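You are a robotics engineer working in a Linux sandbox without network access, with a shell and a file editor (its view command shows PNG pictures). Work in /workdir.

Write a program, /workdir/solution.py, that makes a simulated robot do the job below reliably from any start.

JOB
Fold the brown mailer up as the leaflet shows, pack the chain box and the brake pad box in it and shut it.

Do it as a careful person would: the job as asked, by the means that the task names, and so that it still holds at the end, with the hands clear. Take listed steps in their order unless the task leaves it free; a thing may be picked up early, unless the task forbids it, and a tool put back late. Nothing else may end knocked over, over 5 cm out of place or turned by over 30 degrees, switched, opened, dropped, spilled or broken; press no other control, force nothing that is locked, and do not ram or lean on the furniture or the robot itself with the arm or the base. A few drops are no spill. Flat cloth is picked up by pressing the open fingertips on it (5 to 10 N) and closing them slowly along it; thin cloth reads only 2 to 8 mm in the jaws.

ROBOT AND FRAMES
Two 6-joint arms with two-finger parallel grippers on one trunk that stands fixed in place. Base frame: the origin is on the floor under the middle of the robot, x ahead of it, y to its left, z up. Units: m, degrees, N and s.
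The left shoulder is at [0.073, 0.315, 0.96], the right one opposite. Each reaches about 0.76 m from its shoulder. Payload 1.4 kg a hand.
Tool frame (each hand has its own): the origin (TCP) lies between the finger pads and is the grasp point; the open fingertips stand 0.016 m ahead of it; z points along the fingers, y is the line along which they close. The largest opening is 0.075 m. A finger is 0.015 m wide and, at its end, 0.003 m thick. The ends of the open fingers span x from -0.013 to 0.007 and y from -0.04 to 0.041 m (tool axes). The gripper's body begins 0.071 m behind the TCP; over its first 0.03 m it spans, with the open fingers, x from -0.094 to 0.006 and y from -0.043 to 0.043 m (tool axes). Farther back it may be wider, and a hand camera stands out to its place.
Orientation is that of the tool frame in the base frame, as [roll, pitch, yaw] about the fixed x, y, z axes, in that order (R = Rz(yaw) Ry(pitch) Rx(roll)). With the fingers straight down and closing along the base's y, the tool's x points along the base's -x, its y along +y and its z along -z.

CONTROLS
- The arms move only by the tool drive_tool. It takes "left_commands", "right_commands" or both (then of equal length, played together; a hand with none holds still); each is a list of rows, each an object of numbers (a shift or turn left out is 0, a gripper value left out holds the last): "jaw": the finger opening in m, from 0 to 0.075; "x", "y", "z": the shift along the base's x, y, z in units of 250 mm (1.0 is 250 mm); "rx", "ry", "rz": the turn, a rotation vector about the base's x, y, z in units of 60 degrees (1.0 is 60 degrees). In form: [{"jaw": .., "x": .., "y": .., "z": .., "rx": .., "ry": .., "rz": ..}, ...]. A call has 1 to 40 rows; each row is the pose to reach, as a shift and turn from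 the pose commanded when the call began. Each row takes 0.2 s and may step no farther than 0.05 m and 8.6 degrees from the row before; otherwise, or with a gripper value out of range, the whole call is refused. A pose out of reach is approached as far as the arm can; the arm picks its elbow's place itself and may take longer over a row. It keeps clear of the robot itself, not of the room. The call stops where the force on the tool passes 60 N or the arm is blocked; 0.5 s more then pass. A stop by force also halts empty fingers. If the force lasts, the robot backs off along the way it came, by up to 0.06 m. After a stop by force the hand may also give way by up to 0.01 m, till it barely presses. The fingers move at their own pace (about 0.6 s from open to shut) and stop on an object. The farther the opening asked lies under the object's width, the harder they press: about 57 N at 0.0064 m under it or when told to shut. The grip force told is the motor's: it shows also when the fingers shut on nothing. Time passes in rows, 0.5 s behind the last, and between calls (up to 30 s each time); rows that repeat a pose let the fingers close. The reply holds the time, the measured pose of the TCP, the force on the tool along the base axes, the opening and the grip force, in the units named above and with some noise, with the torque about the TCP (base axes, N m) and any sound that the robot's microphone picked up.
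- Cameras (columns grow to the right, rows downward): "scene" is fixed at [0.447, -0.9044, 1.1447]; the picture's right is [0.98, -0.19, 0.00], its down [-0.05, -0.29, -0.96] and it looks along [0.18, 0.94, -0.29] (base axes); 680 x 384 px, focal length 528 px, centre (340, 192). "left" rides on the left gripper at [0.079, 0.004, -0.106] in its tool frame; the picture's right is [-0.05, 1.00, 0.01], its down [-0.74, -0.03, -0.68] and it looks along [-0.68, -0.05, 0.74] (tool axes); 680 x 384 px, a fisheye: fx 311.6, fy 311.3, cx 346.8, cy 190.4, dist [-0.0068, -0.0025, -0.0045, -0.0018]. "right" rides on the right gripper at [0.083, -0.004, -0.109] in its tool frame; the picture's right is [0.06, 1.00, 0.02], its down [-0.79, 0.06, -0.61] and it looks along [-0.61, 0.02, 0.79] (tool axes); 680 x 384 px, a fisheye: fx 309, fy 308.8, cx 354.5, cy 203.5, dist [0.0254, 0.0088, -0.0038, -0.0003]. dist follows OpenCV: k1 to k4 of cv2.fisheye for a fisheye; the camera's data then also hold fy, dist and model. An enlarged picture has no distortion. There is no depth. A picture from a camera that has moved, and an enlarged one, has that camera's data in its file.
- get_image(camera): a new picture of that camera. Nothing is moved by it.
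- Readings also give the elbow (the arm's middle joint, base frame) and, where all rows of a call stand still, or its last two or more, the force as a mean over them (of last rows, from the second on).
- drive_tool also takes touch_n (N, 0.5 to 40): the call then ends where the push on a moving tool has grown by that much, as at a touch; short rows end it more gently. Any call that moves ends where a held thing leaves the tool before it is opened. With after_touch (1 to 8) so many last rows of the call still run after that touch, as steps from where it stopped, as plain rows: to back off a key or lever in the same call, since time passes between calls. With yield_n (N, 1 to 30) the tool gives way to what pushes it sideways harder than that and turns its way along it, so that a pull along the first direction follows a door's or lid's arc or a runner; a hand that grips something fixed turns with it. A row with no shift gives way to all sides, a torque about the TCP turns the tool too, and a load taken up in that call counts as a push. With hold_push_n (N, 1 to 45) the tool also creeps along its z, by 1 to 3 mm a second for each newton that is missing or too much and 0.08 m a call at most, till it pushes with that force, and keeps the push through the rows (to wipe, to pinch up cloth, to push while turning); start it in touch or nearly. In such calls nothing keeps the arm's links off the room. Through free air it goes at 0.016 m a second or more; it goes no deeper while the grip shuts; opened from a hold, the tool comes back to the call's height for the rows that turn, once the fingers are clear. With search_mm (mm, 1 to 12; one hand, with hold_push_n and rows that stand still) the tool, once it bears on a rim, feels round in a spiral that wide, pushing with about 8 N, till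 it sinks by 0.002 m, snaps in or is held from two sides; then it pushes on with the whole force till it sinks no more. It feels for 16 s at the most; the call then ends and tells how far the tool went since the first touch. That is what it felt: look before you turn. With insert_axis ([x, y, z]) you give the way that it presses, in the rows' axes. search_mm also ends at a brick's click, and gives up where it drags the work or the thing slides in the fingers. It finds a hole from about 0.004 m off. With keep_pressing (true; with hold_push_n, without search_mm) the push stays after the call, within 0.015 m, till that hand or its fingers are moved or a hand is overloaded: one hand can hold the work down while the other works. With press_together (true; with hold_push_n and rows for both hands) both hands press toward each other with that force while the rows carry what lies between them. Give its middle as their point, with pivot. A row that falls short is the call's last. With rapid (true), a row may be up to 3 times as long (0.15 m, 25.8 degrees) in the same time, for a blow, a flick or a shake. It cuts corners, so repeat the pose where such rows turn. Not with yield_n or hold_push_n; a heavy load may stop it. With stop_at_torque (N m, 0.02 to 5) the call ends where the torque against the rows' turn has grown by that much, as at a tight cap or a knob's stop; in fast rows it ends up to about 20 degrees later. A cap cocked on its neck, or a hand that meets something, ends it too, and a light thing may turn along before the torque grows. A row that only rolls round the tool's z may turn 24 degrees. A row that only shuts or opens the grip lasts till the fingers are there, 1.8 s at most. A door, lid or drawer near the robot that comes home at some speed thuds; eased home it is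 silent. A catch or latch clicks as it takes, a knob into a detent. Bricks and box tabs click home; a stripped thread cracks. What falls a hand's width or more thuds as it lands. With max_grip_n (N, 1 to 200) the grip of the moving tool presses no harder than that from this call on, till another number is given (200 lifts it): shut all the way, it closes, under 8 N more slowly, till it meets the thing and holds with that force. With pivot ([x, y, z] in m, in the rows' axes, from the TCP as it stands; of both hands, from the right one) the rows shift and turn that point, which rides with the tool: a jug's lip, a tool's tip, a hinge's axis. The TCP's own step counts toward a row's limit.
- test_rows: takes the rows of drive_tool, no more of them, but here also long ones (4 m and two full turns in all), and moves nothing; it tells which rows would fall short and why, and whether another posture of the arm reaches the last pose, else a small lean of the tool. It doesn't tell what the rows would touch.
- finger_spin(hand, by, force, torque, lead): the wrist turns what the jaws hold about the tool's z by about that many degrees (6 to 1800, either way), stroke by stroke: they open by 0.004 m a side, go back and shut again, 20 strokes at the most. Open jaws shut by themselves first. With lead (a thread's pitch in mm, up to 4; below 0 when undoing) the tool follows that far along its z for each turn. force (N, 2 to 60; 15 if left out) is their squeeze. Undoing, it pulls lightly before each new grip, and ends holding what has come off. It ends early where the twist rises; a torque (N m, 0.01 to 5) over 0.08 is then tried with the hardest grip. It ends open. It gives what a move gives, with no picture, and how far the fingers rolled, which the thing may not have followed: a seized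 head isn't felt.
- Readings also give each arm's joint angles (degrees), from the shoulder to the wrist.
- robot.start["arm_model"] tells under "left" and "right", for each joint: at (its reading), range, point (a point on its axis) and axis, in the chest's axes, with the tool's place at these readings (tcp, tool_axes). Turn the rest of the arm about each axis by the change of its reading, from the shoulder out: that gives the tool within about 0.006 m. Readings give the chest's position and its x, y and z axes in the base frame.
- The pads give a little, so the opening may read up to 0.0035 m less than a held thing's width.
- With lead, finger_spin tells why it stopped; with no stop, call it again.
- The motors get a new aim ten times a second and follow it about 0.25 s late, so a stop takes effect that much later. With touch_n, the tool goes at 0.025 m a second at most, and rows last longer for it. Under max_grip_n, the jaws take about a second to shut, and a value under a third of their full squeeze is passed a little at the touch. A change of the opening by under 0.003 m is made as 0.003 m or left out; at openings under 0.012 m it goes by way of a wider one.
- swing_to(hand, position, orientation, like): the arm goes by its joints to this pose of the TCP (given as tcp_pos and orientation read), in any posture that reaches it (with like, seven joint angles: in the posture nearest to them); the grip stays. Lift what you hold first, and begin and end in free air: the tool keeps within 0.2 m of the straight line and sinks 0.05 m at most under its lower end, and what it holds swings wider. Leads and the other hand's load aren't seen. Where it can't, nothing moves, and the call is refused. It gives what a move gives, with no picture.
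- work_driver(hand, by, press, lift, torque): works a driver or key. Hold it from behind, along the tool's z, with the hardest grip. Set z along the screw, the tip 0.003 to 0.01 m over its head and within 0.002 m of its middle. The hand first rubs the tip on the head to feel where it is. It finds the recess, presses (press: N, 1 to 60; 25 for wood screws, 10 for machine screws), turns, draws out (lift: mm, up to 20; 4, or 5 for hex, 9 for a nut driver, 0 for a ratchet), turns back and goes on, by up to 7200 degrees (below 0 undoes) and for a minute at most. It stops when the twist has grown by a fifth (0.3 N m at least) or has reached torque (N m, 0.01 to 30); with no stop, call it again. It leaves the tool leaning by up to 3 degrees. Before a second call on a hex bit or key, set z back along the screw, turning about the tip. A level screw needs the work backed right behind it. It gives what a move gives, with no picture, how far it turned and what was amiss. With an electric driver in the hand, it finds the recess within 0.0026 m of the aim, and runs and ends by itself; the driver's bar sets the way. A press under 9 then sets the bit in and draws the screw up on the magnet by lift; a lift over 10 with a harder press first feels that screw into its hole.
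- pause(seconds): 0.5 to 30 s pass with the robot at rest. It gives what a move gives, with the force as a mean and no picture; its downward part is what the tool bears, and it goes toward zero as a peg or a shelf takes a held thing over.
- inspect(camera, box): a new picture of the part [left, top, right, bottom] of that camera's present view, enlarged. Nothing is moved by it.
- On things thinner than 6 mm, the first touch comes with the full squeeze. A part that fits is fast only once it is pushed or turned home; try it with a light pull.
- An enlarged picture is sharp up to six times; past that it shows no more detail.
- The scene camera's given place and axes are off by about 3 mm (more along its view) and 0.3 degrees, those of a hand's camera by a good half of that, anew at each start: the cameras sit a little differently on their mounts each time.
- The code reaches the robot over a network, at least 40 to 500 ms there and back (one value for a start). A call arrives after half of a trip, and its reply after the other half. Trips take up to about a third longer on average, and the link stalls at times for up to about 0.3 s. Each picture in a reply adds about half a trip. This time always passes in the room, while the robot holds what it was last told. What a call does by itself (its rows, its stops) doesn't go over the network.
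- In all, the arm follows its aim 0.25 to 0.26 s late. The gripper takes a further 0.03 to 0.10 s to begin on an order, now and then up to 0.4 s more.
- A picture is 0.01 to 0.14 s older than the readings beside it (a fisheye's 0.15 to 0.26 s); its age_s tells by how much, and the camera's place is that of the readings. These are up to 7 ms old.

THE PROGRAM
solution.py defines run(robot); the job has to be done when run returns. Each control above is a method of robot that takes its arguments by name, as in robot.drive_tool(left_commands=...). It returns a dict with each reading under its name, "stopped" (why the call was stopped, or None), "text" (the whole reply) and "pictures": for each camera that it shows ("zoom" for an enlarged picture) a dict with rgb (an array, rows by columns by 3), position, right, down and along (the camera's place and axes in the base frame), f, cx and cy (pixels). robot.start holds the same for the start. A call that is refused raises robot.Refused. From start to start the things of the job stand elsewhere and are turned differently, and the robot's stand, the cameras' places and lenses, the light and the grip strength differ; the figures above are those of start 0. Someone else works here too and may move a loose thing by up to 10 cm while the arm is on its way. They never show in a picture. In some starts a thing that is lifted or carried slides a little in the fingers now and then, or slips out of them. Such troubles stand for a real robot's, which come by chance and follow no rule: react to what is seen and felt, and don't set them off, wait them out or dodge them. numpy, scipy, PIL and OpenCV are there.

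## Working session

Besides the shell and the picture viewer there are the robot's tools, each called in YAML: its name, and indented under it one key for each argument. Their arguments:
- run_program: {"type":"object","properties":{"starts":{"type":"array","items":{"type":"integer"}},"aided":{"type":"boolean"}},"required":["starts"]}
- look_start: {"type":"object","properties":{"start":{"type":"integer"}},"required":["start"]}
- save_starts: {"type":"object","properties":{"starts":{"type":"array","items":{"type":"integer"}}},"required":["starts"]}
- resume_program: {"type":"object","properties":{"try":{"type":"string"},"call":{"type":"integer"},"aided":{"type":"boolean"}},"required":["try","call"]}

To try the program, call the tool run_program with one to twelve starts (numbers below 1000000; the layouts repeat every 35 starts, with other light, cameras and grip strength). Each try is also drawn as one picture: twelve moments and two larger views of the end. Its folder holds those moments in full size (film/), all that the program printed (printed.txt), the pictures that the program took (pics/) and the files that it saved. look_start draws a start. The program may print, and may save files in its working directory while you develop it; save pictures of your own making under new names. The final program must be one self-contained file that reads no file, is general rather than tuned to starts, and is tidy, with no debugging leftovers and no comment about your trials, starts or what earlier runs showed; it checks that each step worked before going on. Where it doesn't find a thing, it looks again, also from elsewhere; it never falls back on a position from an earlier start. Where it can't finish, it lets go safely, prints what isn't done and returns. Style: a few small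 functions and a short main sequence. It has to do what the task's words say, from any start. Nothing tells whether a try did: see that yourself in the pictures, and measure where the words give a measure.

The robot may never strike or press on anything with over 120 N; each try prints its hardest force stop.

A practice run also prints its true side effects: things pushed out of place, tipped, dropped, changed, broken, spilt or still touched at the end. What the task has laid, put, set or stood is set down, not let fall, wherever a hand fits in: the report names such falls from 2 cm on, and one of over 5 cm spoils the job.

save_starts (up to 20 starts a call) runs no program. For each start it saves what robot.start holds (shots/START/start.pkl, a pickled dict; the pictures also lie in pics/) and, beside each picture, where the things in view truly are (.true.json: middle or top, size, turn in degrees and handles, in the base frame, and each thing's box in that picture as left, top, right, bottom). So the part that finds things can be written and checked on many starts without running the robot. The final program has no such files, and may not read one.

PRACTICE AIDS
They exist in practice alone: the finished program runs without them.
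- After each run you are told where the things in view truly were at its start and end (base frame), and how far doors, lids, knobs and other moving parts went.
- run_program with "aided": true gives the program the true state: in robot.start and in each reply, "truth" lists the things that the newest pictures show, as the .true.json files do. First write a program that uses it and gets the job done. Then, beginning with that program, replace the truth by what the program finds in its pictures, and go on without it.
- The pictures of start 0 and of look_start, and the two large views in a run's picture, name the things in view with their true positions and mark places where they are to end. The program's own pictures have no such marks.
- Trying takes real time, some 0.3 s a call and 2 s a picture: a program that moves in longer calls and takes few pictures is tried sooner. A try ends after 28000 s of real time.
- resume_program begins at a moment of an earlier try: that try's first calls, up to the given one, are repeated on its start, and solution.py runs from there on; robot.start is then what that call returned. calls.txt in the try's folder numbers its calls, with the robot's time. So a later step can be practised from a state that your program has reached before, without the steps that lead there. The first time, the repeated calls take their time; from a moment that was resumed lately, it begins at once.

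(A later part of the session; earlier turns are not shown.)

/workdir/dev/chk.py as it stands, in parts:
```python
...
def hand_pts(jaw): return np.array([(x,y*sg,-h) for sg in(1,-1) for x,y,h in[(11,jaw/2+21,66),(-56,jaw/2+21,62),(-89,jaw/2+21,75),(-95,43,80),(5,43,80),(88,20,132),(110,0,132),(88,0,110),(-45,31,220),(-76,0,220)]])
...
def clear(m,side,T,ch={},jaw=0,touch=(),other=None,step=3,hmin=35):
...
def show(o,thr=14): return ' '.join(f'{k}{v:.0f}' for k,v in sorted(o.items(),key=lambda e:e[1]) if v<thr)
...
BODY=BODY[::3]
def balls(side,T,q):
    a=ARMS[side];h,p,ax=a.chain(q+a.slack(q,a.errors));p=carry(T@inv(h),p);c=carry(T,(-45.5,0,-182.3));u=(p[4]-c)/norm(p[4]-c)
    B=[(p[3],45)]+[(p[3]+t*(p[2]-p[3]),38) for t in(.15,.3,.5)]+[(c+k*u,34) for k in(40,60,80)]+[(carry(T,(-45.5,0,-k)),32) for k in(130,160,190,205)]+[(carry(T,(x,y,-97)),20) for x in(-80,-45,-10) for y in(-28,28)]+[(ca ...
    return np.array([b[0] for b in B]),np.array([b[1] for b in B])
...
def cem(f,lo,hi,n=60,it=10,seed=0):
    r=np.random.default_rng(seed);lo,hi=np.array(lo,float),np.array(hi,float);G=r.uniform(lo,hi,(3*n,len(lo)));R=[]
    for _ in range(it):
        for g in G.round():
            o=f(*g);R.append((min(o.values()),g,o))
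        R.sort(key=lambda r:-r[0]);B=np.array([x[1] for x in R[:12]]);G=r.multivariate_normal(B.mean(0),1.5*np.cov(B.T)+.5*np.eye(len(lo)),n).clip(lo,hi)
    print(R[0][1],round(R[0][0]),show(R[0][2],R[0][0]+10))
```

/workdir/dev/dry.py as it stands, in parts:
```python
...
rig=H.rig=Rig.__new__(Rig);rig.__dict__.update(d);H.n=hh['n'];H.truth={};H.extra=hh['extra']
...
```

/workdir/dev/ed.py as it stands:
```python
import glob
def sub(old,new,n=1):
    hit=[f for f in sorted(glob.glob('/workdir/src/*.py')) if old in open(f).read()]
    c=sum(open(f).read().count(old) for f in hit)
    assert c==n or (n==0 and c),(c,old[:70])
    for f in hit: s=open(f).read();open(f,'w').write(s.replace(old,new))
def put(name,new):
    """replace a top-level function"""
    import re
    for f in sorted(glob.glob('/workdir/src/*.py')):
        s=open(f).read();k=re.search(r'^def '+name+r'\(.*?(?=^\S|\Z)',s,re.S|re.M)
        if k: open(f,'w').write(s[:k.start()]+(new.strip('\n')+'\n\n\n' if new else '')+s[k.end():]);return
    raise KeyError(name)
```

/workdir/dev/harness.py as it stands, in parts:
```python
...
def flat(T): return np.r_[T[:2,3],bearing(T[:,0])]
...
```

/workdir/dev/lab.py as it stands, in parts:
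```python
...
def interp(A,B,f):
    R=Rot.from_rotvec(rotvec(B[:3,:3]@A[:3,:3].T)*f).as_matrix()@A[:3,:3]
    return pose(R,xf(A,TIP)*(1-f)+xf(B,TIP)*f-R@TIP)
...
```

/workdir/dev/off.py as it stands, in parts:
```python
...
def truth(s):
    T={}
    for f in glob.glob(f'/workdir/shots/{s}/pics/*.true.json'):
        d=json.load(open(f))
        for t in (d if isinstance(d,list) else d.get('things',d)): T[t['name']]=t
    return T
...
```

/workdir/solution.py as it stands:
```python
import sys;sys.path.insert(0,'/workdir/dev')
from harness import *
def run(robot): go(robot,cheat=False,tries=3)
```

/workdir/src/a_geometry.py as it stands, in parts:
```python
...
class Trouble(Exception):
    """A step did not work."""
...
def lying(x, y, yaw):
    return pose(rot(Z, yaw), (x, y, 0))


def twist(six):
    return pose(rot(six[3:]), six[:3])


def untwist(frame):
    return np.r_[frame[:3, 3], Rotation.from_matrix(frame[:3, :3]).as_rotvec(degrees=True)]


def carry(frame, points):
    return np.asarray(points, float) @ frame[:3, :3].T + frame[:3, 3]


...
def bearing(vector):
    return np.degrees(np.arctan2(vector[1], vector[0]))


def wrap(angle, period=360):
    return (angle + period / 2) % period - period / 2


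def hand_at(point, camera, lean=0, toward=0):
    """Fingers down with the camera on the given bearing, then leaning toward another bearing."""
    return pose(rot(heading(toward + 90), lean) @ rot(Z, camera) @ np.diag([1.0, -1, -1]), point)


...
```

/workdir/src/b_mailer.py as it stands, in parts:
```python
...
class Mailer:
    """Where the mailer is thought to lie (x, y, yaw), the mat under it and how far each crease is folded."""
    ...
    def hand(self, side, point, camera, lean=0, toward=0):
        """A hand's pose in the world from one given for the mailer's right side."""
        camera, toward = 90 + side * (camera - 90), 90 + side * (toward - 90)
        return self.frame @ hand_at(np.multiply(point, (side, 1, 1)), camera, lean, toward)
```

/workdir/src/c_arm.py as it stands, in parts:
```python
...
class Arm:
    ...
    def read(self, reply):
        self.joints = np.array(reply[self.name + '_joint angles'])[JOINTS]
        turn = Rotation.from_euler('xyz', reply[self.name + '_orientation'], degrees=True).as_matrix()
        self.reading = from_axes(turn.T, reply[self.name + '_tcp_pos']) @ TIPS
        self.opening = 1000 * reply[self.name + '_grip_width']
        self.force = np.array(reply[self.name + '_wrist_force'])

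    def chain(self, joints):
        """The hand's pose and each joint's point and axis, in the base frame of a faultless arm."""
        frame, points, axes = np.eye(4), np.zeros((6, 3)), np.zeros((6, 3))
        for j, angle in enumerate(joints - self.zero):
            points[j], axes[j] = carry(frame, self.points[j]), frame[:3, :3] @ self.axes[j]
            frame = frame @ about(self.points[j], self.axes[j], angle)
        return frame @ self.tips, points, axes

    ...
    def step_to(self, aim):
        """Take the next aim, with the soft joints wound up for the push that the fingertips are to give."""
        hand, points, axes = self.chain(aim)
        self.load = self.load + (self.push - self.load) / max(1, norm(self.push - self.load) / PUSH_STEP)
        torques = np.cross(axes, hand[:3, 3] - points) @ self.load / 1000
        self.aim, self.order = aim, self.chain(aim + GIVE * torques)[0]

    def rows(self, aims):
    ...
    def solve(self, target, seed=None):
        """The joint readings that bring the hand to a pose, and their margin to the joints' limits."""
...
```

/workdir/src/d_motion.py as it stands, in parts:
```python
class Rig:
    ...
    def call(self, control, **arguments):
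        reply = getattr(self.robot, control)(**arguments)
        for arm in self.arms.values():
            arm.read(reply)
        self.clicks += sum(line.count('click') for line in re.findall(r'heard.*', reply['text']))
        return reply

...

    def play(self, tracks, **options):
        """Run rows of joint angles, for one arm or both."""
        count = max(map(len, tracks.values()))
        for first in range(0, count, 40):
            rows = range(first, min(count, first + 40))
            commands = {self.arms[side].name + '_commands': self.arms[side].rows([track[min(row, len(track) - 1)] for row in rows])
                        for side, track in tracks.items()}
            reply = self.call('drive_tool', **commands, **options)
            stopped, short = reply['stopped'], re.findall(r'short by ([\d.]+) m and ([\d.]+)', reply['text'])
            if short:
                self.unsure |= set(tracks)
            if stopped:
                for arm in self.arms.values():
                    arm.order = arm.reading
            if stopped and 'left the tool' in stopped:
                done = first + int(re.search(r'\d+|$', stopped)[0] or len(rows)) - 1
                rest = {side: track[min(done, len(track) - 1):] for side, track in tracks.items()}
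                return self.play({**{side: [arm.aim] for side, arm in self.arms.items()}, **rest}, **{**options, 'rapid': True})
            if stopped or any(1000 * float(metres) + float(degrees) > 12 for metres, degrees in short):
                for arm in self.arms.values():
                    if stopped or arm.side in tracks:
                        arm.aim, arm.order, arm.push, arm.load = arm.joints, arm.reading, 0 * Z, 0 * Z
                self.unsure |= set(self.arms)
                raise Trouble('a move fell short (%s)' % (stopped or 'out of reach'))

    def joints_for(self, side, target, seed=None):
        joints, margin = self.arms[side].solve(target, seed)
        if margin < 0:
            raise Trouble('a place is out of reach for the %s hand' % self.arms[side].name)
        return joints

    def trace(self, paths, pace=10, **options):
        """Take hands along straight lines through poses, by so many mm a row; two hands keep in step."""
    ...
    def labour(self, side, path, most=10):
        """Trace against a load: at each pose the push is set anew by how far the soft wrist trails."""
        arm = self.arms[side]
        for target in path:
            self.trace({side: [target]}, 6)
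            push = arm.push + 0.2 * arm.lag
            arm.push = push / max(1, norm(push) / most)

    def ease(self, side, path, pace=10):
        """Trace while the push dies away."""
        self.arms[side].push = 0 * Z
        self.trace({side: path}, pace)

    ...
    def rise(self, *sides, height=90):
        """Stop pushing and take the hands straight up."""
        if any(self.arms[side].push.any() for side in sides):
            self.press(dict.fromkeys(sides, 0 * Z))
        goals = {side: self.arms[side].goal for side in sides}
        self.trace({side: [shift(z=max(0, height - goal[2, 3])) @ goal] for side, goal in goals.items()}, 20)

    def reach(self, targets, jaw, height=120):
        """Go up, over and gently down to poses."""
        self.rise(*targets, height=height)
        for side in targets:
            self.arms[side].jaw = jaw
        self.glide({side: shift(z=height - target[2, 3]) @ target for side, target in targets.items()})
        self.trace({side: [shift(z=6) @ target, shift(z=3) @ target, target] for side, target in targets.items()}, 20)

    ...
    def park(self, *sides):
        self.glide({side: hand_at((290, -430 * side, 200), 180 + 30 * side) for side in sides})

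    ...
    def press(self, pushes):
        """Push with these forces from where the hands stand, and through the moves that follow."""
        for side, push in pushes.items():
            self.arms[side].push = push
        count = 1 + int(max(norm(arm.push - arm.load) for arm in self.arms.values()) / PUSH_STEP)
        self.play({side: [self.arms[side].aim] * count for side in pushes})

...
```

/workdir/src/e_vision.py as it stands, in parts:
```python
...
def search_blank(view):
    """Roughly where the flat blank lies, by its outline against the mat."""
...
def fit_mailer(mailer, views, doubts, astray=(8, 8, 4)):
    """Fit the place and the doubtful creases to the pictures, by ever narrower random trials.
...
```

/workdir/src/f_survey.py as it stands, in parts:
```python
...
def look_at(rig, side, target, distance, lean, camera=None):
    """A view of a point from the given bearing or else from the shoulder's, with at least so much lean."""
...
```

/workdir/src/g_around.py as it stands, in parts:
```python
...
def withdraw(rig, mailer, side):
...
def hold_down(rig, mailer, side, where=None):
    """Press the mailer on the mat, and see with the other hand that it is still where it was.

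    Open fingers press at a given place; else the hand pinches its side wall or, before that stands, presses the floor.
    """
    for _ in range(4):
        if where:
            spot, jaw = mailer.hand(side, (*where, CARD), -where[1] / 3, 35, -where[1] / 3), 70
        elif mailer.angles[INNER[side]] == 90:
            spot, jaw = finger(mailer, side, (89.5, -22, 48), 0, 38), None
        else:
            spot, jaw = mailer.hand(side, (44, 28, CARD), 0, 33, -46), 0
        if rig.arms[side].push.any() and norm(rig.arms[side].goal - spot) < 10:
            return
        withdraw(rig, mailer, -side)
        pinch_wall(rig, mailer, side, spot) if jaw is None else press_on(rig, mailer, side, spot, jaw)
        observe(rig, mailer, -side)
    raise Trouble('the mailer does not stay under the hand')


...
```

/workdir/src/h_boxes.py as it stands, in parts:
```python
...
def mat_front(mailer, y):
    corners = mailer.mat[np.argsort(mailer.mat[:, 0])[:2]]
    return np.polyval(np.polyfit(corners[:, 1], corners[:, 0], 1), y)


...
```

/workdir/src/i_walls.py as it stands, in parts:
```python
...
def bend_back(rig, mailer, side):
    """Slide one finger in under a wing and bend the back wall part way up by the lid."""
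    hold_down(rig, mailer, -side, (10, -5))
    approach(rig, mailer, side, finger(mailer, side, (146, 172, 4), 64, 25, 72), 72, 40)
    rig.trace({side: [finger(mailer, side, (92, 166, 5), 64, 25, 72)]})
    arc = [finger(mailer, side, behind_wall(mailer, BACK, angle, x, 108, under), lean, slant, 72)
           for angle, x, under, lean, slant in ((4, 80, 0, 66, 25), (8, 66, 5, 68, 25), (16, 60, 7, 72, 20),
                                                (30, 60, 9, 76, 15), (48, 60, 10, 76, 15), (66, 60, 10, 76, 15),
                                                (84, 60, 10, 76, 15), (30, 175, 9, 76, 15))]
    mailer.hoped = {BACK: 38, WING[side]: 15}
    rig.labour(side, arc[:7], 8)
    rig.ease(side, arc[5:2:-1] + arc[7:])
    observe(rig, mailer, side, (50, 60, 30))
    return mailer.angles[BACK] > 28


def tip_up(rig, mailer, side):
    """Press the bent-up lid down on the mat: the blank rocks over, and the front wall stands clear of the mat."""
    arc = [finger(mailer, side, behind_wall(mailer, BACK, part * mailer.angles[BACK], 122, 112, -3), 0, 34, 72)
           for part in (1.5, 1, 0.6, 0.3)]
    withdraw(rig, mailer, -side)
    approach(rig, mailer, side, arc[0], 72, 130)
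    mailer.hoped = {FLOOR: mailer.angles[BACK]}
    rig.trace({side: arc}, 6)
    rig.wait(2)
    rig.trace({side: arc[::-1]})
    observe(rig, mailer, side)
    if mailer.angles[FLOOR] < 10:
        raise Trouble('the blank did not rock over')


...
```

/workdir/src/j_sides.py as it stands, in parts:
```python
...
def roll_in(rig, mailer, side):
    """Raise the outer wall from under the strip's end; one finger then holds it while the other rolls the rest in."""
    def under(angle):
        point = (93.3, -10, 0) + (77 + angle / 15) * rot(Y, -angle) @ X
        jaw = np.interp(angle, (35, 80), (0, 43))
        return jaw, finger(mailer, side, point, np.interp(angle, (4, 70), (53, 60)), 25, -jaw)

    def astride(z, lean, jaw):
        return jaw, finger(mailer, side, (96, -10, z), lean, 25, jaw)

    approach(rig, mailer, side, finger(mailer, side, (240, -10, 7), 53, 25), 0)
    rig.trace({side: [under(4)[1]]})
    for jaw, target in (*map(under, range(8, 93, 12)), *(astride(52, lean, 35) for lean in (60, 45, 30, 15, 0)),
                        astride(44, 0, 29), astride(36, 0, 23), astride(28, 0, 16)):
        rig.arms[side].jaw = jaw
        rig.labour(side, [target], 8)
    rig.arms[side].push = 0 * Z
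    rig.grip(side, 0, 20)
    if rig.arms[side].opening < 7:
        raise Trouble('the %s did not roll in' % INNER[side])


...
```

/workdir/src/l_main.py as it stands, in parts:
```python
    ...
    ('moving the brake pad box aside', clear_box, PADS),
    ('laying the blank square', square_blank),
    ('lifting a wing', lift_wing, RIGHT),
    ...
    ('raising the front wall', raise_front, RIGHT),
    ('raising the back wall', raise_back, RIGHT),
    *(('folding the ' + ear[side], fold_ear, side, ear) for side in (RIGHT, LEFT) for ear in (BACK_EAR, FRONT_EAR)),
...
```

```bash
cd /workdir/dev && python - <<'E'
from chk import *
a=ARMS[RIGHT]
for P in [(250,-140),(280,-40),(280,-170),(320,-140),(380,-140),(470,-140),(540,-60)]:
    P=np.r_[P,0.];way=(a.points[0]-P)[:2];o=[]
    for lean in (-4,13,25,35,45,55):
        T=hand_at(P,-100,lean,bearing(way));q,mg=a.solve(T);h,p,ax=a.chain(q);J=np.cross(ax,h[:3,3]-p);C=J.T@np.diag(np.radians(GIVE)/1000)@J
        B=carry(T,np.vstack([hand_pts(0),BODY]));A,r=balls(RIGHT,T,q)
        pl=min(np.maximum(B[:,0]-175,B[:,2]-118).min(),(np.maximum(A[:,0]-175,A[:,2]-118)-r).min())
        o.append(f'{lean}:mu{C[2,2]/norm(C[2,:2]):.1f} m{mg:.0f} j{q[2]:.0f} p{pl:.0f}')
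    print(P[:2],round(norm(way)),' | '.join(o))
X0=[]
for s in range(35):
    t=truth(s).get('brown mailer')
    if t:
        F=lying(*1000*np.array(t['centre'][:2]),t['yaw']);sg=np.sign(wrap(-90-t['yaw']))
        X0.append((s,int(F[0,3]),int(t['yaw']),int(min(carry(F,k*np.array([149,sg*65,0]))[0] for k in(1,-1)))))
print(sorted(X0,key=lambda e:e[3])[:14])
E
```

```text
[ 250. -140.] 248 -4:mu0.7 m48 j127 p34 | 13:mu0.4 m30 j145 p13 | 25:mu0.4 m17 j158 p-2 | 35:mu0.5 m7 j168 p-13 | 45:mu0.7 m-2 j177 p-27 | 55:mu1.1 m-181 j-179 p-42
[280. -40.] 340 -4:mu1.1 m47 j99 p64 | 13:mu0.5 m54 j121 p45 | 25:mu0.5 m40 j135 p33 | 35:mu0.6 m29 j146 p17 | 45:mu0.8 m20 j155 p0 | 55:mu1.0 m13 j162 p-15
[ 280. -170.] 255 -4:mu0.7 m49 j126 p65 | 13:mu0.4 m30 j145 p41 | 25:mu0.4 m17 j158 p20 | 35:mu0.6 m8 j167 p-2 | 45:mu0.8 m-1 j176 p-16 | 55:mu1.1 m-27 j179 p-34
[ 320. -140.] 305 -4:mu0.9 m53 j112 p105 | 13:mu0.5 m43 j132 p81 | 25:mu0.5 m29 j146 p49 | 35:mu0.6 m19 j156 p23 | 45:mu0.8 m10 j165 p6 | 55:mu1.1 m-1 j170 p-16
[ 380. -140.] 358 -4:mu1.3 m46 j97 p144 | 13:mu0.6 m56 j119 p116 | 25:mu0.5 m41 j134 p81 | 35:mu0.7 m31 j144 p63 | 45:mu0.9 m22 j153 p38 | 55:mu1.1 m13 j159 p7
[ 470. -140.] 440 -4:mu1.9 m30 j65 p176 | 13:mu0.7 m62 j95 p157 | 25:mu0.7 m63 j112 p140 | 35:mu0.8 m51 j124 p107 | 45:mu0.9 m42 j133 p79 | 55:mu1.2 m30 j140 p56
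[540. -60.] 537 -4:mu2.3 m-52 j20 p241 | 13:mu1.0 m40 j51 p178 | 25:mu0.8 m63 j78 p151 | 35:mu0.9 m68 j94 p151 | 45:mu1.0 m68 j106 p127 | 55:mu1.3 m48 j114 p108
[(31, 400, -179, 252), (30, 339, -49, 290), (10, 331, -104, 303), (28, 364, -96, 314), (3, 366, -100, 327), (7, 392, -43, 327), (14, 383, -51, 339), (6, 375, -54, 340), (1, 404, -88, 344), (27, 391, -97, 344), (25, 368, -106, 346), (11, 388, -80, 349), (23, 401, -98, 357), (15, 436, -141, 361)]
```

```bash
cd /workdir/dev && python - <<'E'
from ed import *
put('square_blank','''
def slide_blank(rig, mailer, move):
    """Slide the flat blank with a fingertip in each of two opposite nooks of its outline.

    A half-leaning finger digs itself into the mat, so a hand stands either upright or very flat.
    """
    def nook(side, part, gap=4):
        return carry(lying(*mailer.place + part * move), side * np.r_[139.4 + gap, np.copysign(55.3 + gap, move[2]), 0])

    def at(side, part, gap=4):
        point, shoulder = nook(side, part, gap), rig.arms[side].points[0]
        far = max(norm((shoulder - nook(side, end))[:2]) for end in (0, 1)) > 425
        toward = bearing(shoulder - point)
        return hand_at(point, toward + 80 * side, np.interp(point[0], (290, 385), (30, 54)) if far else -7, toward)

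    rig.reach({side: at(side, 0, 10) for side in rig.arms}, 0, 60)
    rig.press(dict.fromkeys(rig.arms, -2 * Z))
    for part in np.linspace(0, 1, 3 + int(norm(move * (1, 1, 3)) / 10)):
        rig.trace({side: [at(side, part)] for side in rig.arms}, 6)
        if max(norm(arm.lag) for arm in rig.arms.values()) > 22:
            break
    else:
        for _ in range(2):
            rig.press({side: arm.push + (0.3, 0.3, 0) * arm.lag for side, arm in rig.arms.items()})
    rig.rise(LEFT, RIGHT, height=120)
    mailer.place = mailer.place + part * move


def square_blank(rig, mailer):
    """Lay the blank square before the robot."""
    for slack in (1, 1, 1.2, 1.5, 2, 2):
        rig.park(LEFT)
        view = look_at(rig, RIGHT, carry(mailer.frame, (0, 50, 0)), 350, 5)
        fits = [fit_mailer(Mailer(place, mailer.mat), [view], {}) for place in (mailer.place, search_blank(view))]
        mailer.place = x, y, yaw = max(fits, key=lambda fit: fit[1])[0].place
        move = np.r_[max(412, mat_front(mailer, 0) + 15) - x, -y, np.clip(wrap(-90 - yaw), -55, 55)]
        rig.park(RIGHT)
        if (abs(move) / slack < (10, 15, 4)).all():
            return True
        slide_blank(rig, mailer, move)
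    return False
''')
sub("(66, 60, 10, 76, 15),\n                                                (84, 60, 10, 76, 15), (30, 175, 9, 76, 15))]","(68, 60, 10, 76, 15),\n                                                (88, 60, 10, 76, 15), (104, 60, 10, 76, 15), (30, 175, 9, 76, 15))]")
sub("{BACK: 38, WING[side]: 15}\n    rig.labour(side, arc[:7], 8)\n    rig.ease(side, arc[5:2:-1] + arc[7:])","{BACK: 45, WING[side]: 15}\n    rig.labour(side, arc[:8], 8)\n    rig.ease(side, arc[6:2:-1] + arc[8:])")
sub("mailer.angles[BACK] > 28","mailer.angles[BACK] > 39")
sub("hold_down(rig, mailer, -side, (10, -5))","hold_down(rig, mailer, -side, (10, -14))")
sub("for part in (1.5, 1, 0.6, 0.3)]","for part in (1.35, 1, 0.6, 0.3)]")
sub('''*(astride(52, lean, 35) for lean in (60, 45, 30, 15, 0)),
                        astride(44, 0, 29), astride(36, 0, 23), astride(28, 0, 16)):''','''astride(54, 60, 32),
                        *map(astride, (58, 57, 56, 54, 50, 41, 32), (60, 45, 30, 15, 0, 0, 0))):''')
sub("def astride(z, lean, jaw):","def astride(z, lean, jaw=25):")
s=open('/workdir/src/d_motion.py').read()
a=s.index('    def play(');b=s.index('    def joints_for')
s=s[:a]+'''    def play(self, tracks, **options):
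        """Run rows of joint angles, for one arm or both."""
        count = min(40, max(map(len, tracks.values())))
        arms, before = [self.arms[side] for side in tracks], {side: arm.reading for side, arm in self.arms.items()}
        rows = {arm.name + '_commands': arm.rows([*track, *[track[-1]] * count][:count]) for arm, track in zip(arms, tracks.values())}
        reply = self.call('drive_tool', **rows, **options)
        stopped, short = reply['stopped'], re.findall(r'short by ([\\d.]+) m and ([\\d.]+)', reply['text'])
        if stopped or short:
            self.unsure |= set(self.arms)
        if stopped:  # a stop makes each arm's order the pose that it had under its load
            for side, arm in self.arms.items():
                arm.order = arm.reading if side in tracks else before[side]
        if stopped and 'left the tool' in stopped:
            count = int(re.search(r'\\d+|$', stopped)[0] or count) - 1
            tracks = {side: [*tracks.get(side, []), *[tracks.get(side, [arm.aim])[-1]] * 8] for side, arm in self.arms.items()}
        elif stopped or any(1000 * float(metres) + float(degrees) > 12 for metres, degrees in short):
            for arm in self.arms.values() if stopped else arms:
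                arm.aim, arm.order, arm.push, arm.load = arm.joints, arm.order if stopped else arm.reading, 0 * Z, 0 * Z
            raise Trouble('a move fell short (%s)' % (stopped or 'out of reach'))
        if count < max(map(len, tracks.values())):
            self.play({side: track[min(count, len(track) - 1):] for side, track in tracks.items()}, **options)

'''+s[b:]
open('/workdir/src/d_motion.py','w').write(s)
sub('''        self.aim, self.order = aim, self.chain(aim + GIVE * torques)[0]
''','''        step = untwist(inv(self.order) @ self.chain(aim + GIVE * torques)[0])
        self.aim, self.order = aim, self.order @ twist(step / max(1, norm(step[:3]) / 46, norm(step[3:]) / 8.5))
''')
E
THR=5 python dry.py 072_start31/60 "(400,-8,-179)" | grep -E 'square|bend|front|tip|reach|FAIL|trou'; for p in "(331,26,-104)" "(520,157,-68)"; do sed -i 's/go(robot,/go(robot,3,/' ../solution.py; python dry.py 072_start31/60 $p; sed -i 's/go(robot,3,/go(robot,/' ../solution.py; done
python - <<'E'
from chk import *
m=Mailer((415,0,-90))
for y in (-14,-20,-30):
  for b,l in((100,5),):
    print(y,show(clear(m,LEFT,m.hand(LEFT,(10,y,3),-y/3,35,-y/3),{BACK:b,LID:l},70,touch=(FLOOR,FRONT)),25))
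for t in (-20,-35):
    print(t,show(clear(m,LEFT,m.hand(LEFT,(10,0,3),t,35,t),{BACK:100,LID:5},70,touch=(FLOOR,FRONT)),25))
E
```

```text
-14 tf:wrist-14 tf:j5-9 l:fing-9 l:body-7 tf:fore5
-20 tf:j5-12 tf:wrist-11 l:fing-4 l:body-2 tf:fore6
-30 tf:j5-17 tf:wrist-7 l:fing6 l:body7 tf:fore9
-20 tf:j5-21 l:body-18 l:fing-11 tf:wrist1 tf:fore22
-35 tf:j5-32 l:body-18 l:fing-12 l:wrist10Traceback (most recent call last):
  File "/workdir/dev/dry.py", line 6, in <module>
    r,c=sys.argv[1].split('/');k,d,H.m,hh=[e for e in stream(glob.glob(f'/workdir/runs/{r}*/ck.pkl')[0]) if e[3]['n']<=int(c)][-1]
                                          ~~~~~~~~~~~~~~~~~~~~~~~~~~~~~~~~~~~~~~~~~~~~~~~~~~~~~~~~~~~~~~~~~~~~~~~~~~~~~~~~~~~~^^^^
IndexError: list index out of range
Traceback (most recent call last):
  File "/workdir/dev/dry.py", line 6, in <module>
    r,c=sys.argv[1].split('/');k,d,H.m,hh=[e for e in stream(glob.glob(f'/workdir/runs/{r}*/ck.pkl')[0]) if e[3]['n']<=int(c)][-1]
                                          ~~~~~~~~~~~~~~~~~~~~~~~~~~~~~~~~~~~~~~~~~~~~~~~~~~~~~~~~~~~~~~~~~~~~~~~~~~~~~~~~~~~~^^^^
IndexError: list index out of range
Traceback (most recent call last):
  File "/workdir/dev/dry.py", line 6, in <module>
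    r,c=sys.argv[1].split('/');k,d,H.m,hh=[e for e in stream(glob.glob(f'/workdir/runs/{r}*/ck.pkl')[0]) if e[3]['n']<=int(c)][-1]
                                          ~~~~~~~~~~~~~~~~~~~~~~~~~~~~~~~~~~~~~~~~~~~~~~~~~~~~~~~~~~~~~~~~~~~~~~~~~~~~~~~~~~~~^^^^
IndexError: list index out of range
```

```bash
cd /workdir/dev && python - <<'E'
from chk import *
def f(x,y,cam,lean,tw):
    o={}
    for px in(402,425):
        m=Mailer((px,0,-90))
        for k,v in clear(m,LEFT,m.hand(LEFT,(x,y,3),cam,lean,cam),{BACK:100,LID:5},70,touch=(FLOOR,FRONT,OUTER[LEFT],FRONT_EAR[LEFT]),step=7).items(): o[k]=min(v+(20 if k in('fl:fing','fw:fing','low:fing','lfe:fing') else 0),o.get(k,99))
    return o
cem(f,(10,-25,-40,10,0),(75,-5,40,55,1),30,6)
for x,y in((60,-20),(70,-20),(60,-25)): print(x,y,show(f(x,y,-y/3,35,0),25))
E
```

```text
[ 71. -25.   8.  33.   0.] 2 l:fing2 tf:j53 l:body3 lw:wrist7
60 -20 l:fing-4 l:body-1 tf:j5-0 lw:wrist2
70 -20 l:fing-3 l:body-2 lw:wrist3 lw:j57
60 -25 tf:j5-2 l:fing0 l:body4 lw:wrist6
```

```bash
cd /workdir/dev && python - <<'E'
from ed import *
sub("(68, 60, 10, 76, 15),\n                                                (88, 60, 10, 76, 15), (104, 60, 10, 76, 15), (30, 175, 9, 76, 15))]","(66, 60, 10, 76, 15),\n                                                (84, 60, 10, 76, 15), (30, 175, 9, 76, 15))]")
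sub("{BACK: 45, WING[side]: 15}\n    rig.labour(side, arc[:8], 8)\n    rig.ease(side, arc[6:2:-1] + arc[8:])","{BACK: 34, WING[side]: 15}\n    rig.labour(side, arc[:7], 8)\n    rig.ease(side, arc[5:2:-1] + arc[7:])")
sub("mailer.angles[BACK] > 39","mailer.angles[BACK] > 26")
sub("hold_down(rig, mailer, -side, (10, -14))","hold_down(rig, mailer, -side, (10, -5))")
sub("for part in (1.35, 1, 0.6, 0.3)]","for part in (1.5, 1, 0.6, 0.3)]")
sub("        withdraw(rig, mailer, -side)\n        pinch_wall","        if not where:\n            withdraw(rig, mailer, -side)\n        pinch_wall")
sub("raise_back, RIGHT)","raise_back, LEFT)")
E
THR=5 python dry.py 070_start31/92 "(400,-8,-179)" | grep -E 'square_b|bend|raise|tip|reach|FAIL|trou'; for p in "(331,26,-104)" "(520,157,-68)"; do sed -i 's/go(robot,/go(robot,3,/' ../solution.py; python dry.py 070_start31/92 $p; sed -i 's/go(robot,3,/go(robot,/' ../solution.py; done; head -5 ../runs/070_start31/log.txt | cut -c1-50
```

```text
reached S19 @553
square_blank:104 l lfe:fing-8
square_blank:104 r platform-13 rwt:fing-7 rw:fing-9
raise_front:68 l fl:fing-10
reached S3 @118
square_blank:104 r rwt:fing-6 rw:fing-8
calls 118
reached S3 @129
square_blank:104 l lwt:fing-9 fw:fing-8
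square_blank:104 r rfe:fing-6
calls 129
survey 20 [ 394.6   -5.5 -178.9] res [0.65, 0.76, 
S0 @67 moving the chain box aside
S1 @89 moving the brake pad box aside
S2 @92 laying the blank square
S3 @113 lifting a wing
```

```bash
cd /workdir/dev && python - <<'E'
from ed import *
sub('''        far = max(norm((shoulder - nook(side, end))[:2]) for end in (0, 1)) > 425
        toward = bearing(shoulder - point)
        return hand_at(point, toward + 80 * side, np.interp(point[0], (290, 385), (30, 54)) if far else -7, toward)
''','''        toward = bearing(shoulder - point)
        if max(norm((shoulder - nook(side, end))[:2]) for end in (0, 1)) < 425:
            return hand_at(point, -105 * side, -3, toward)
        return hand_at(point, toward + 80 * side, np.interp(point[0], (290, 385), (30, 54)), toward)
''')
E
for p in "(400,-8,-179)" "(339,0,-49)"; do sed -i 's/go(robot,/go(robot,3,/' ../solution.py; python dry.py 070_start31/92 $p; sed -i 's/go(robot,3,/go(robot,/' ../solution.py; done
```

```text
reached S3 @149
square_blank:105 r motors-15 limit-4 rwt:fing-7 rw:fing-9
square_blank:105 l lfe:fing-8 motors-13
calls 149
reached S3 @123
square_blank:105 l platform-8 l:fing-9
calls 123
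```

run_program:
  starts: [0,10,31,13]
  aided: true

```text
start 0: the program ran to its end; ended at 1183 s after 569 calls; force stops 0; side effects: wm box right side is still touched; picture: runs/073_start0/film.png
truly, at the start (base frame, m): brown mailer middle [0.47, 0.157, 0.738], turned -68.0 degrees; chain box middle [0.553, 0.412, 0.746], turned -140.0 degrees; brown mailer inside top [0.474, 0.158, 0.739], turned -68.0 degrees; brake pad box middle [0.516, -0.217, 0.746], turned 149.0 degrees; brown mailer left inner wall middle [0.397, 0.337, 0.738], turned to 0.0 degrees (shut 90.0, open 0.0); brown mailer left wall top middle [0.41, 0.305, 0.738], turned to 0.0 degrees (shut 90.0, open 0.0); brown mailer left outer wall middle [0.423, 0.273, 0.738], turned to -0.0 degrees (shut 90.0, open 0.0); brown mailer left front ear middle [0.349, 0.23, 0.738], turned to -0.0 degrees (shut 90.0, open 0.0); brown mailer left back ear middle [0.505, 0.294, 0.738], turned to 0.0 degrees (shut 90.0, open 0.0)
truly, at the end (base frame, m): brown mailer middle [0.406, 0.016, 0.738], turned -84.0 degrees; chain box middle [0.553, 0.412, 0.746], turned -140.0 degrees; brown mailer inside top [0.41, 0.017, 0.74], turned -84.0 degrees; brake pad box middle [0.472, -0.339, 0.746], turned -90.0 degrees; brown mailer right outer wall middle [0.419, -0.108, 0.738], turned to 0.1 degrees (shut 90.0, open 0.0); brown mailer right wall top middle [0.423, -0.143, 0.738], turned to 0.6 degrees (shut 90.0, open 0.0); brown mailer right front ear middle [0.382, -0.078, 0.77], turned to 85.6 degrees (shut 90.0, open 0.0); brown mailer right back ear middle [0.45, -0.072, 0.771], turned to 84.2 degrees (shut 90.0, open 0.0); brown mailer right inner wall middle [0.426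, -0.177, 0.738], turned to 0.2 degrees (shut 90.0, open 0.0); brown mailer left lid wing middle [0.463, 0.128, 0.853], turned to 0.7 degrees (shut 90.0, open 0.0); brown mailer right lid wing middle [0.487, -0.081, 0.852], turned to -3.9 degrees (shut 90.0, open 0.0); brown mailer front wall middle [0.349, 0.01, 0.769], turned to 84.6 degrees (shut 90.0, open 0.0); brown mailer back wall middle [0.464, 0.023, 0.77], turned to 82.2 degrees (shut 90.0, open 0.0); brown mailer left inner wall middle [0.394, 0.12, 0.807], turned to 72.7 degrees (shut 90.0, open 0.0); brown mailer left wall top middle [0.391, 0.148, 0.791], turned to 32.1 degrees (shut 90.0, open 0.0); brown mailer lid middle [0.474, 0.023, 0.853], turned to 0.9 degrees (shut 90.0, open 0.0)
truly, parts that move: brown mailer left inner wall turns from 90 (shut) to 0 (open) degrees: 0 at the start, 0 to 131.4 on the way, 72.7 at the end; brown mailer left wall top turns from 90 (shut) to 0 (open) degrees: 0 at the start, 0 to 60.4 on the way, 32.1 at the end; brown mailer left outer wall turns from 90 (shut) to 0 (open) degrees: -0 at the start, -1.8 to 91.4 on the way, 51.5 at the end; brown mailer left front ear turns from 90 (shut) to 0 (open) degrees: -0 at the start, -13.6 to 145 on the way, 86.5 at the end; brown mailer left back ear turns from 90 (shut) to 0 (open) degrees: 0 at the start, -13.1 to 138.9 on the way, 89.5 at the end; brown mailer front wall turns from 90 (shut) to 0 (open) degrees: 0 at the start, 0 to 141.4 on the way, 84.6 at the end; brown mailer right front ear turns from 90 (shut) to 0 (open) degrees: -0 at the start, -13.6 to 144.4 on the way, 85.6 at the end; brown mailer right outer wall turns from 90 (shut) to 0 (open) degrees: -0 at the start, -0.1 to 11.3 on the way, 0.1 at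 the end
FAILED S11 locking the left inner wall @569

start 10: the program ran to its end; ended at 1513 s after 842 calls; force stops 1, the hardest at 76 N; side effects: wm box left side is still touched; wm box left inner is still touched; picture: runs/073_start10/film.png
truly, at the start (base frame, m): brown mailer middle [0.331, 0.026, 0.742], turned -104.0 degrees; chain box middle [0.27, 0.413, 0.75], turned -180.0 degrees; brown mailer inside top [0.335, 0.025, 0.743], turned -104.0 degrees; brake pad box middle [0.413, -0.234, 0.749], turned 34.0 degrees; brown mailer left inner wall middle [0.379, 0.214, 0.742], turned to 0.0 degrees (shut 90.0, open 0.0); brown mailer left wall top middle [0.371, 0.181, 0.742], turned to 0.0 degrees (shut 90.0, open 0.0); brown mailer left front ear middle [0.278, 0.157, 0.742], turned to -0.0 degrees (shut 90.0, open 0.0); brown mailer left outer wall middle [0.362, 0.147, 0.742], turned to -0.0 degrees (shut 90.0, open 0.0); brown mailer left back ear middle [0.441, 0.115, 0.742], turned to 0.0 degrees (shut 90.0, open 0.0); brown mailer right front ear middle [0.222, -0.063, 0.742], turned to -0.0 degrees (shut 90.0, open 0.0); brown mailer right outer wall middle [0.3, -0.095, 0.742], turned to -0.0 degrees (shut 90.0, open 0.0); brown mailer right wall top middle [0.292, -0.129, 0.742], turned to 0.0 degrees (shut 90.0, open 0.0); brown mailer right inner wall middle [0.283, -0.162, 0.742], turned to 0.0 degrees (shut 90.0, open 0.0); brown mailer front wall middle [0.249, 0.047, 0.742], turned to 0.0 degrees (shut 90.0, open 0.0); brown mailer right back ear middle [0.385, -0.105, 0.742], turned to 0.0 degrees (shut 90.0, open 0.0); brown mailer back wall middle [0.414, 0.005, 0.742], turned to -0.0 degrees (shut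 90.0, open 0.0)
truly, at the end (base frame, m): brown mailer middle [0.418, 0.024, 0.742], turned -84.0 degrees; chain box middle [0.27, 0.413, 0.75], turned -180.0 degrees; brown mailer inside top [0.422, 0.024, 0.743], turned -84.0 degrees; brake pad box middle [0.344, -0.334, 0.749], turned 90.0 degrees; brown mailer left front ear middle [0.379, 0.111, 0.773], turned to 89.5 degrees (shut 90.0, open 0.0); brown mailer left wall top middle [0.41, 0.114, 0.805], turned to 85.7 degrees (shut 90.0, open 0.0); brown mailer left inner wall middle [0.41, 0.111, 0.774], turned to 94.7 degrees (shut 90.0, open 0.0); brown mailer left outer wall middle [0.409, 0.117, 0.774], turned to 89.6 degrees (shut 90.0, open 0.0); brown mailer left back ear middle [0.44, 0.117, 0.772], turned to 89.5 degrees (shut 90.0, open 0.0); brown mailer front wall middle [0.364, 0.019, 0.773], turned to 88.4 degrees (shut 90.0, open 0.0); brown mailer left lid wing middle [0.462, 0.134, 0.857], turned to 1.1 degrees (shut 90.0, open 0.0); brown mailer back wall middle [0.473, 0.029, 0.773], turned to 88.9 degrees (shut 90.0, open 0.0); brown mailer right lid wing middle [0.484, -0.075, 0.857], turned to -1.2 degrees (shut 90.0, open 0.0); brown mailer lid middle [0.473, 0.029, 0.857], turned to 1.5 degrees (shut 90.0, open 0.0); brown mailer right wall top middle [0.427, -0.066, 0.806], turned to 71.4 degrees (shut 90.0, open 0.0); brown mailer tuck flap middle [0.473, 0.029, 0.937], turned to -0.8 degrees (shut 90.0, open 0.0)
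truly, parts that move: brown mailer left inner wall turns from 90 (shut) to 0 (open) degrees: 0 at the start, 0 to 110.3 on the way, 94.7 at the end; brown mailer left wall top turns from 90 (shut) to 0 (open) degrees: 0 at the start, -0.1 to 88.6 on the way, 85.7 at the end; brown mailer left front ear turns from 90 (shut) to 0 (open) degrees: -0 at the start, -22.6 to 145 on the way, 89.5 at the end; brown mailer left outer wall turns from 90 (shut) to 0 (open) degrees: -0 at the start, -4.3 to 91.4 on the way, 89.6 at the end; brown mailer left back ear turns from 90 (shut) to 0 (open) degrees: 0 at the start, -12.3 to 139 on the way, 89.5 at the end; brown mailer right front ear turns from 90 (shut) to 0 (open) degrees: -0 at the start, -22.5 to 143.7 on the way, 89.5 at the end; brown mailer right outer wall turns from 90 (shut) to 0 (open) degrees: -0 at the start, -9.8 to 90.4 on the way, 89.5 at the end; brown mailer right wall top turns from 90 (shut) to 0 (open) degrees: 0 at the start, -0.3 to 99.8 on the way, 71.4 at the end
FAILED S12 locking the right inner wall @842

start 31: the program ran to its end; ended at 1225 s after 580 calls; force stops 0; side effects: wm box right side is still touched; picture: runs/073_start31/film.png
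truly, at the start (base frame, m): brown mailer middle [0.4, -0.008, 0.734], turned -179.0 degrees; chain box middle [0.373, 0.236, 0.742], turned -19.0 degrees; brown mailer inside top [0.4, -0.012, 0.736], turned -179.0 degrees; brake pad box middle [0.348, -0.402, 0.74], turned 125.0 degrees; brown mailer lid middle [0.404, -0.177, 0.734], turned to -0.0 degrees (shut 90.0, open 0.0); brown mailer right lid wing middle [0.298, -0.18, 0.734], turned to 0.0 degrees (shut 90.0, open 0.0); brown mailer back wall middle [0.402, -0.094, 0.734], turned to -0.0 degrees (shut 90.0, open 0.0); brown mailer tuck flap middle [0.405, -0.257, 0.734], turned to -0.0 degrees (shut 90.0, open 0.0); brown mailer right back ear middle [0.288, -0.094, 0.734], turned to 0.0 degrees (shut 90.0, open 0.0); brown mailer left lid wing middle [0.509, -0.175, 0.734], turned to 0.0 degrees (shut 90.0, open 0.0); brown mailer left back ear middle [0.516, -0.09, 0.734], turned to 0.0 degrees (shut 90.0, open 0.0); brown mailer right outer wall middle [0.275, -0.01, 0.734], turned to -0.0 degrees (shut 90.0, open 0.0); brown mailer right wall top middle [0.24, -0.011, 0.734], turned to -0.0 degrees (shut 90.0, open 0.0); brown mailer right inner wall middle [0.206, -0.012, 0.734], turned to -0.0 degrees (shut 90.0, open 0.0); brown mailer left outer wall middle [0.525, -0.005, 0.734], turned to -0.0 degrees (shut 90.0, open 0.0); brown mailer front wall middle [0.398, 0.077, 0.734], turned to 0.0 degrees (shut 90.0, open 0.0)
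truly, at the end (base frame, m): brown mailer middle [0.415, -0.009, 0.734], turned -86.0 degrees; chain box middle [0.347, 0.36, 0.742], turned -90.0 degrees; brown mailer inside top [0.419, -0.008, 0.736], turned -86.0 degrees; brake pad box middle [0.348, -0.402, 0.74], turned 125.0 degrees; brown mailer right outer wall middle [0.423, -0.133, 0.734], turned to 0.0 degrees (shut 90.0, open 0.0); brown mailer right wall top middle [0.425, -0.168, 0.734], turned to 0.3 degrees (shut 90.0, open 0.0); brown mailer right front ear middle [0.387, -0.102, 0.767], turned to 87.3 degrees (shut 90.0, open 0.0); brown mailer right back ear middle [0.455, -0.099, 0.767], turned to 82.3 degrees (shut 90.0, open 0.0); brown mailer right inner wall middle [0.428, -0.202, 0.734], turned to 0.1 degrees (shut 90.0, open 0.0); brown mailer left lid wing middle [0.474, 0.101, 0.849], turned to 1.0 degrees (shut 90.0, open 0.0); brown mailer right lid wing middle [0.49, -0.109, 0.849], turned to -2.0 degrees (shut 90.0, open 0.0); brown mailer front wall middle [0.357, -0.013, 0.765], turned to 83.8 degrees (shut 90.0, open 0.0); brown mailer back wall middle [0.472, -0.005, 0.766], turned to 82.9 degrees (shut 90.0, open 0.0); brown mailer left inner wall middle [0.407, 0.096, 0.803], turned to 71.5 degrees (shut 90.0, open 0.0); brown mailer left wall top middle [0.405, 0.124, 0.787], turned to 33.1 degrees (shut 90.0, open 0.0); brown mailer lid middle [0.482, -0.004, 0.849], turned to 1.0 degrees (shut 90.0, open 0.0)
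truly, parts that move: brown mailer lid turns from 90 (shut) to 0 (open) degrees: -0 at the start, -7.6 to 6 on the way, 1 at the end; brown mailer right lid wing turns from 90 (shut) to 0 (open) degrees: 0 at the start, -2.2 to 43.4 on the way, -2 at the end; brown mailer back wall turns from 90 (shut) to 0 (open) degrees: -0 at the start, -0 to 142.7 on the way, 82.9 at the end; brown mailer tuck flap turns from 90 (shut) to 0 (open) degrees: -0 at the start, -8 to 0.1 on the way, -0.9 at the end; brown mailer right back ear turns from 90 (shut) to 0 (open) degrees: 0 at the start, -13.6 to 138.7 on the way, 82.3 at the end; brown mailer left lid wing turns from 90 (shut) to 0 (open) degrees: 0 at the start, -9 to 4.2 on the way, 1 at the end; brown mailer left back ear turns from 90 (shut) to 0 (open) degrees: 0 at the start, -13.6 to 140.4 on the way, 89.5 at the end; brown mailer right outer wall turns from 90 (shut) to 0 (open) degrees: -0 at the start, -0.2 to 9.5 on the way, 0 at the end
FAILED S11 locking the left inner wall @580

start 13: the program ran to its end; ended at 1186 s after 556 calls; force stops 0; side effects: none; picture: runs/073_start13/film.png
truly, at the start (base frame, m): brown mailer middle [0.421, 0.018, 0.748], turned -94.0 degrees; chain box middle [0.41, 0.432, 0.756], turned -71.0 degrees; brown mailer inside top [0.425, 0.018, 0.749], turned -94.0 degrees; brake pad box middle [0.425, -0.266, 0.754], turned -121.0 degrees; brown mailer right front ear middle [0.329, -0.089, 0.748], turned to -0.0 degrees (shut 90.0, open 0.0); brown mailer front wall middle [0.336, 0.024, 0.748], turned to 0.0 degrees (shut 90.0, open 0.0); brown mailer right outer wall middle [0.412, -0.107, 0.748], turned to -0.0 degrees (shut 90.0, open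 0.0); brown mailer right wall top middle [0.409, -0.141, 0.748], turned to 0.0 degrees (shut 90.0, open 0.0); brown mailer right inner wall middle [0.407, -0.176, 0.748], turned to 0.0 degrees (shut 90.0, open 0.0); brown mailer left front ear middle [0.346, 0.138, 0.748], turned to -0.0 degrees (shut 90.0, open 0.0); brown mailer right back ear middle [0.497, -0.102, 0.748], turned to 0.0 degrees (shut 90.0, open 0.0); brown mailer left wall top middle [0.434, 0.177, 0.748], turned to 0.0 degrees (shut 90.0, open 0.0); brown mailer left outer wall middle [0.431, 0.143, 0.748], turned to -0.0 degrees (shut 90.0, open 0.0); brown mailer left inner wall middle [0.436, 0.212, 0.748], turned to 0.0 degrees (shut 90.0, open 0.0); brown mailer back wall middle [0.507, 0.011, 0.748], turned to -0.0 degrees (shut 90.0, open 0.0); brown mailer left back ear middle [0.514, 0.125, 0.748], turned to 0.0 degrees (shut 90.0, open 0.0)
truly, at the end (base frame, m): brown mailer middle [0.396, 0.081, 0.748], turned -87.0 degrees; chain box middle [0.411, 0.082, 0.759], turned -89.0 degrees; brown mailer inside top [0.4, 0.081, 0.749], turned -87.0 degrees; brake pad box middle [0.409, 0.083, 0.776], turned -90.0 degrees; brown mailer right lid wing middle [0.458, -0.021, 0.863], turned to -4.2 degrees (shut 90.0, open 0.0); brown mailer right wall top middle [0.4, -0.009, 0.811], turned to 82.9 degrees (shut 90.0, open 0.0); brown mailer right outer wall middle [0.4, -0.012, 0.779], turned to 89.6 degrees (shut 90.0, open 0.0); brown mailer right front ear middle [0.369, -0.011, 0.778], turned to 89.5 degrees (shut 90.0, open 0.0); brown mailer right inner wall middle [0.4, -0.005, 0.78], turned to 96.4 degrees (shut 90.0, open 0.0); brown mailer left lid wing middle [0.447, 0.189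, 0.863], turned to -3.5 degrees (shut 90.0, open 0.0); brown mailer right back ear middle [0.43, -0.008, 0.778], turned to 89.5 degrees (shut 90.0, open 0.0); brown mailer tuck flap middle [0.453, 0.084, 0.943], turned to -0.7 degrees (shut 90.0, open 0.0); brown mailer left wall top middle [0.391, 0.171, 0.811], turned to 80.1 degrees (shut 90.0, open 0.0); brown mailer lid middle [0.451, 0.084, 0.863], turned to -0.7 degrees (shut 90.0, open 0.0); brown mailer front wall middle [0.341, 0.078, 0.779], turned to 89.4 degrees (shut 90.0, open 0.0); brown mailer back wall middle [0.45, 0.084, 0.779], turned to 89.5 degrees (shut 90.0, open 0.0)
truly, parts that move: brown mailer right front ear turns from 90 (shut) to 0 (open) degrees: -0 at the start, -16.2 to 145.2 on the way, 89.5 at the end; brown mailer front wall turns from 90 (shut) to 0 (open) degrees: 0 at the start, 0 to 142.2 on the way, 89.4 at the end; brown mailer right outer wall turns from 90 (shut) to 0 (open) degrees: -0 at the start, -13.4 to 90.4 on the way, 89.6 at the end; brown mailer right wall top turns from 90 (shut) to 0 (open) degrees: 0 at the start, -0.3 to 99.6 on the way, 82.9 at the end; brown mailer right inner wall turns from 90 (shut) to 0 (open) degrees: 0 at the start, 0 to 105.8 on the way, 96.4 at the end; brown mailer left front ear turns from 90 (shut) to 0 (open) degrees: -0 at the start, -16.2 to 142.4 on the way, 89.5 at the end; brown mailer right back ear turns from 90 (shut) to 0 (open) degrees: 0 at the start, -14 to 141.7 on the way, 89.5 at the end; brown mailer left wall top turns from 90 (shut) to 0 (open) degrees: 0 at the start, 0 to 89.5 on the way, 80.1 at the end
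FAILED S15 folding the left wing @556
```

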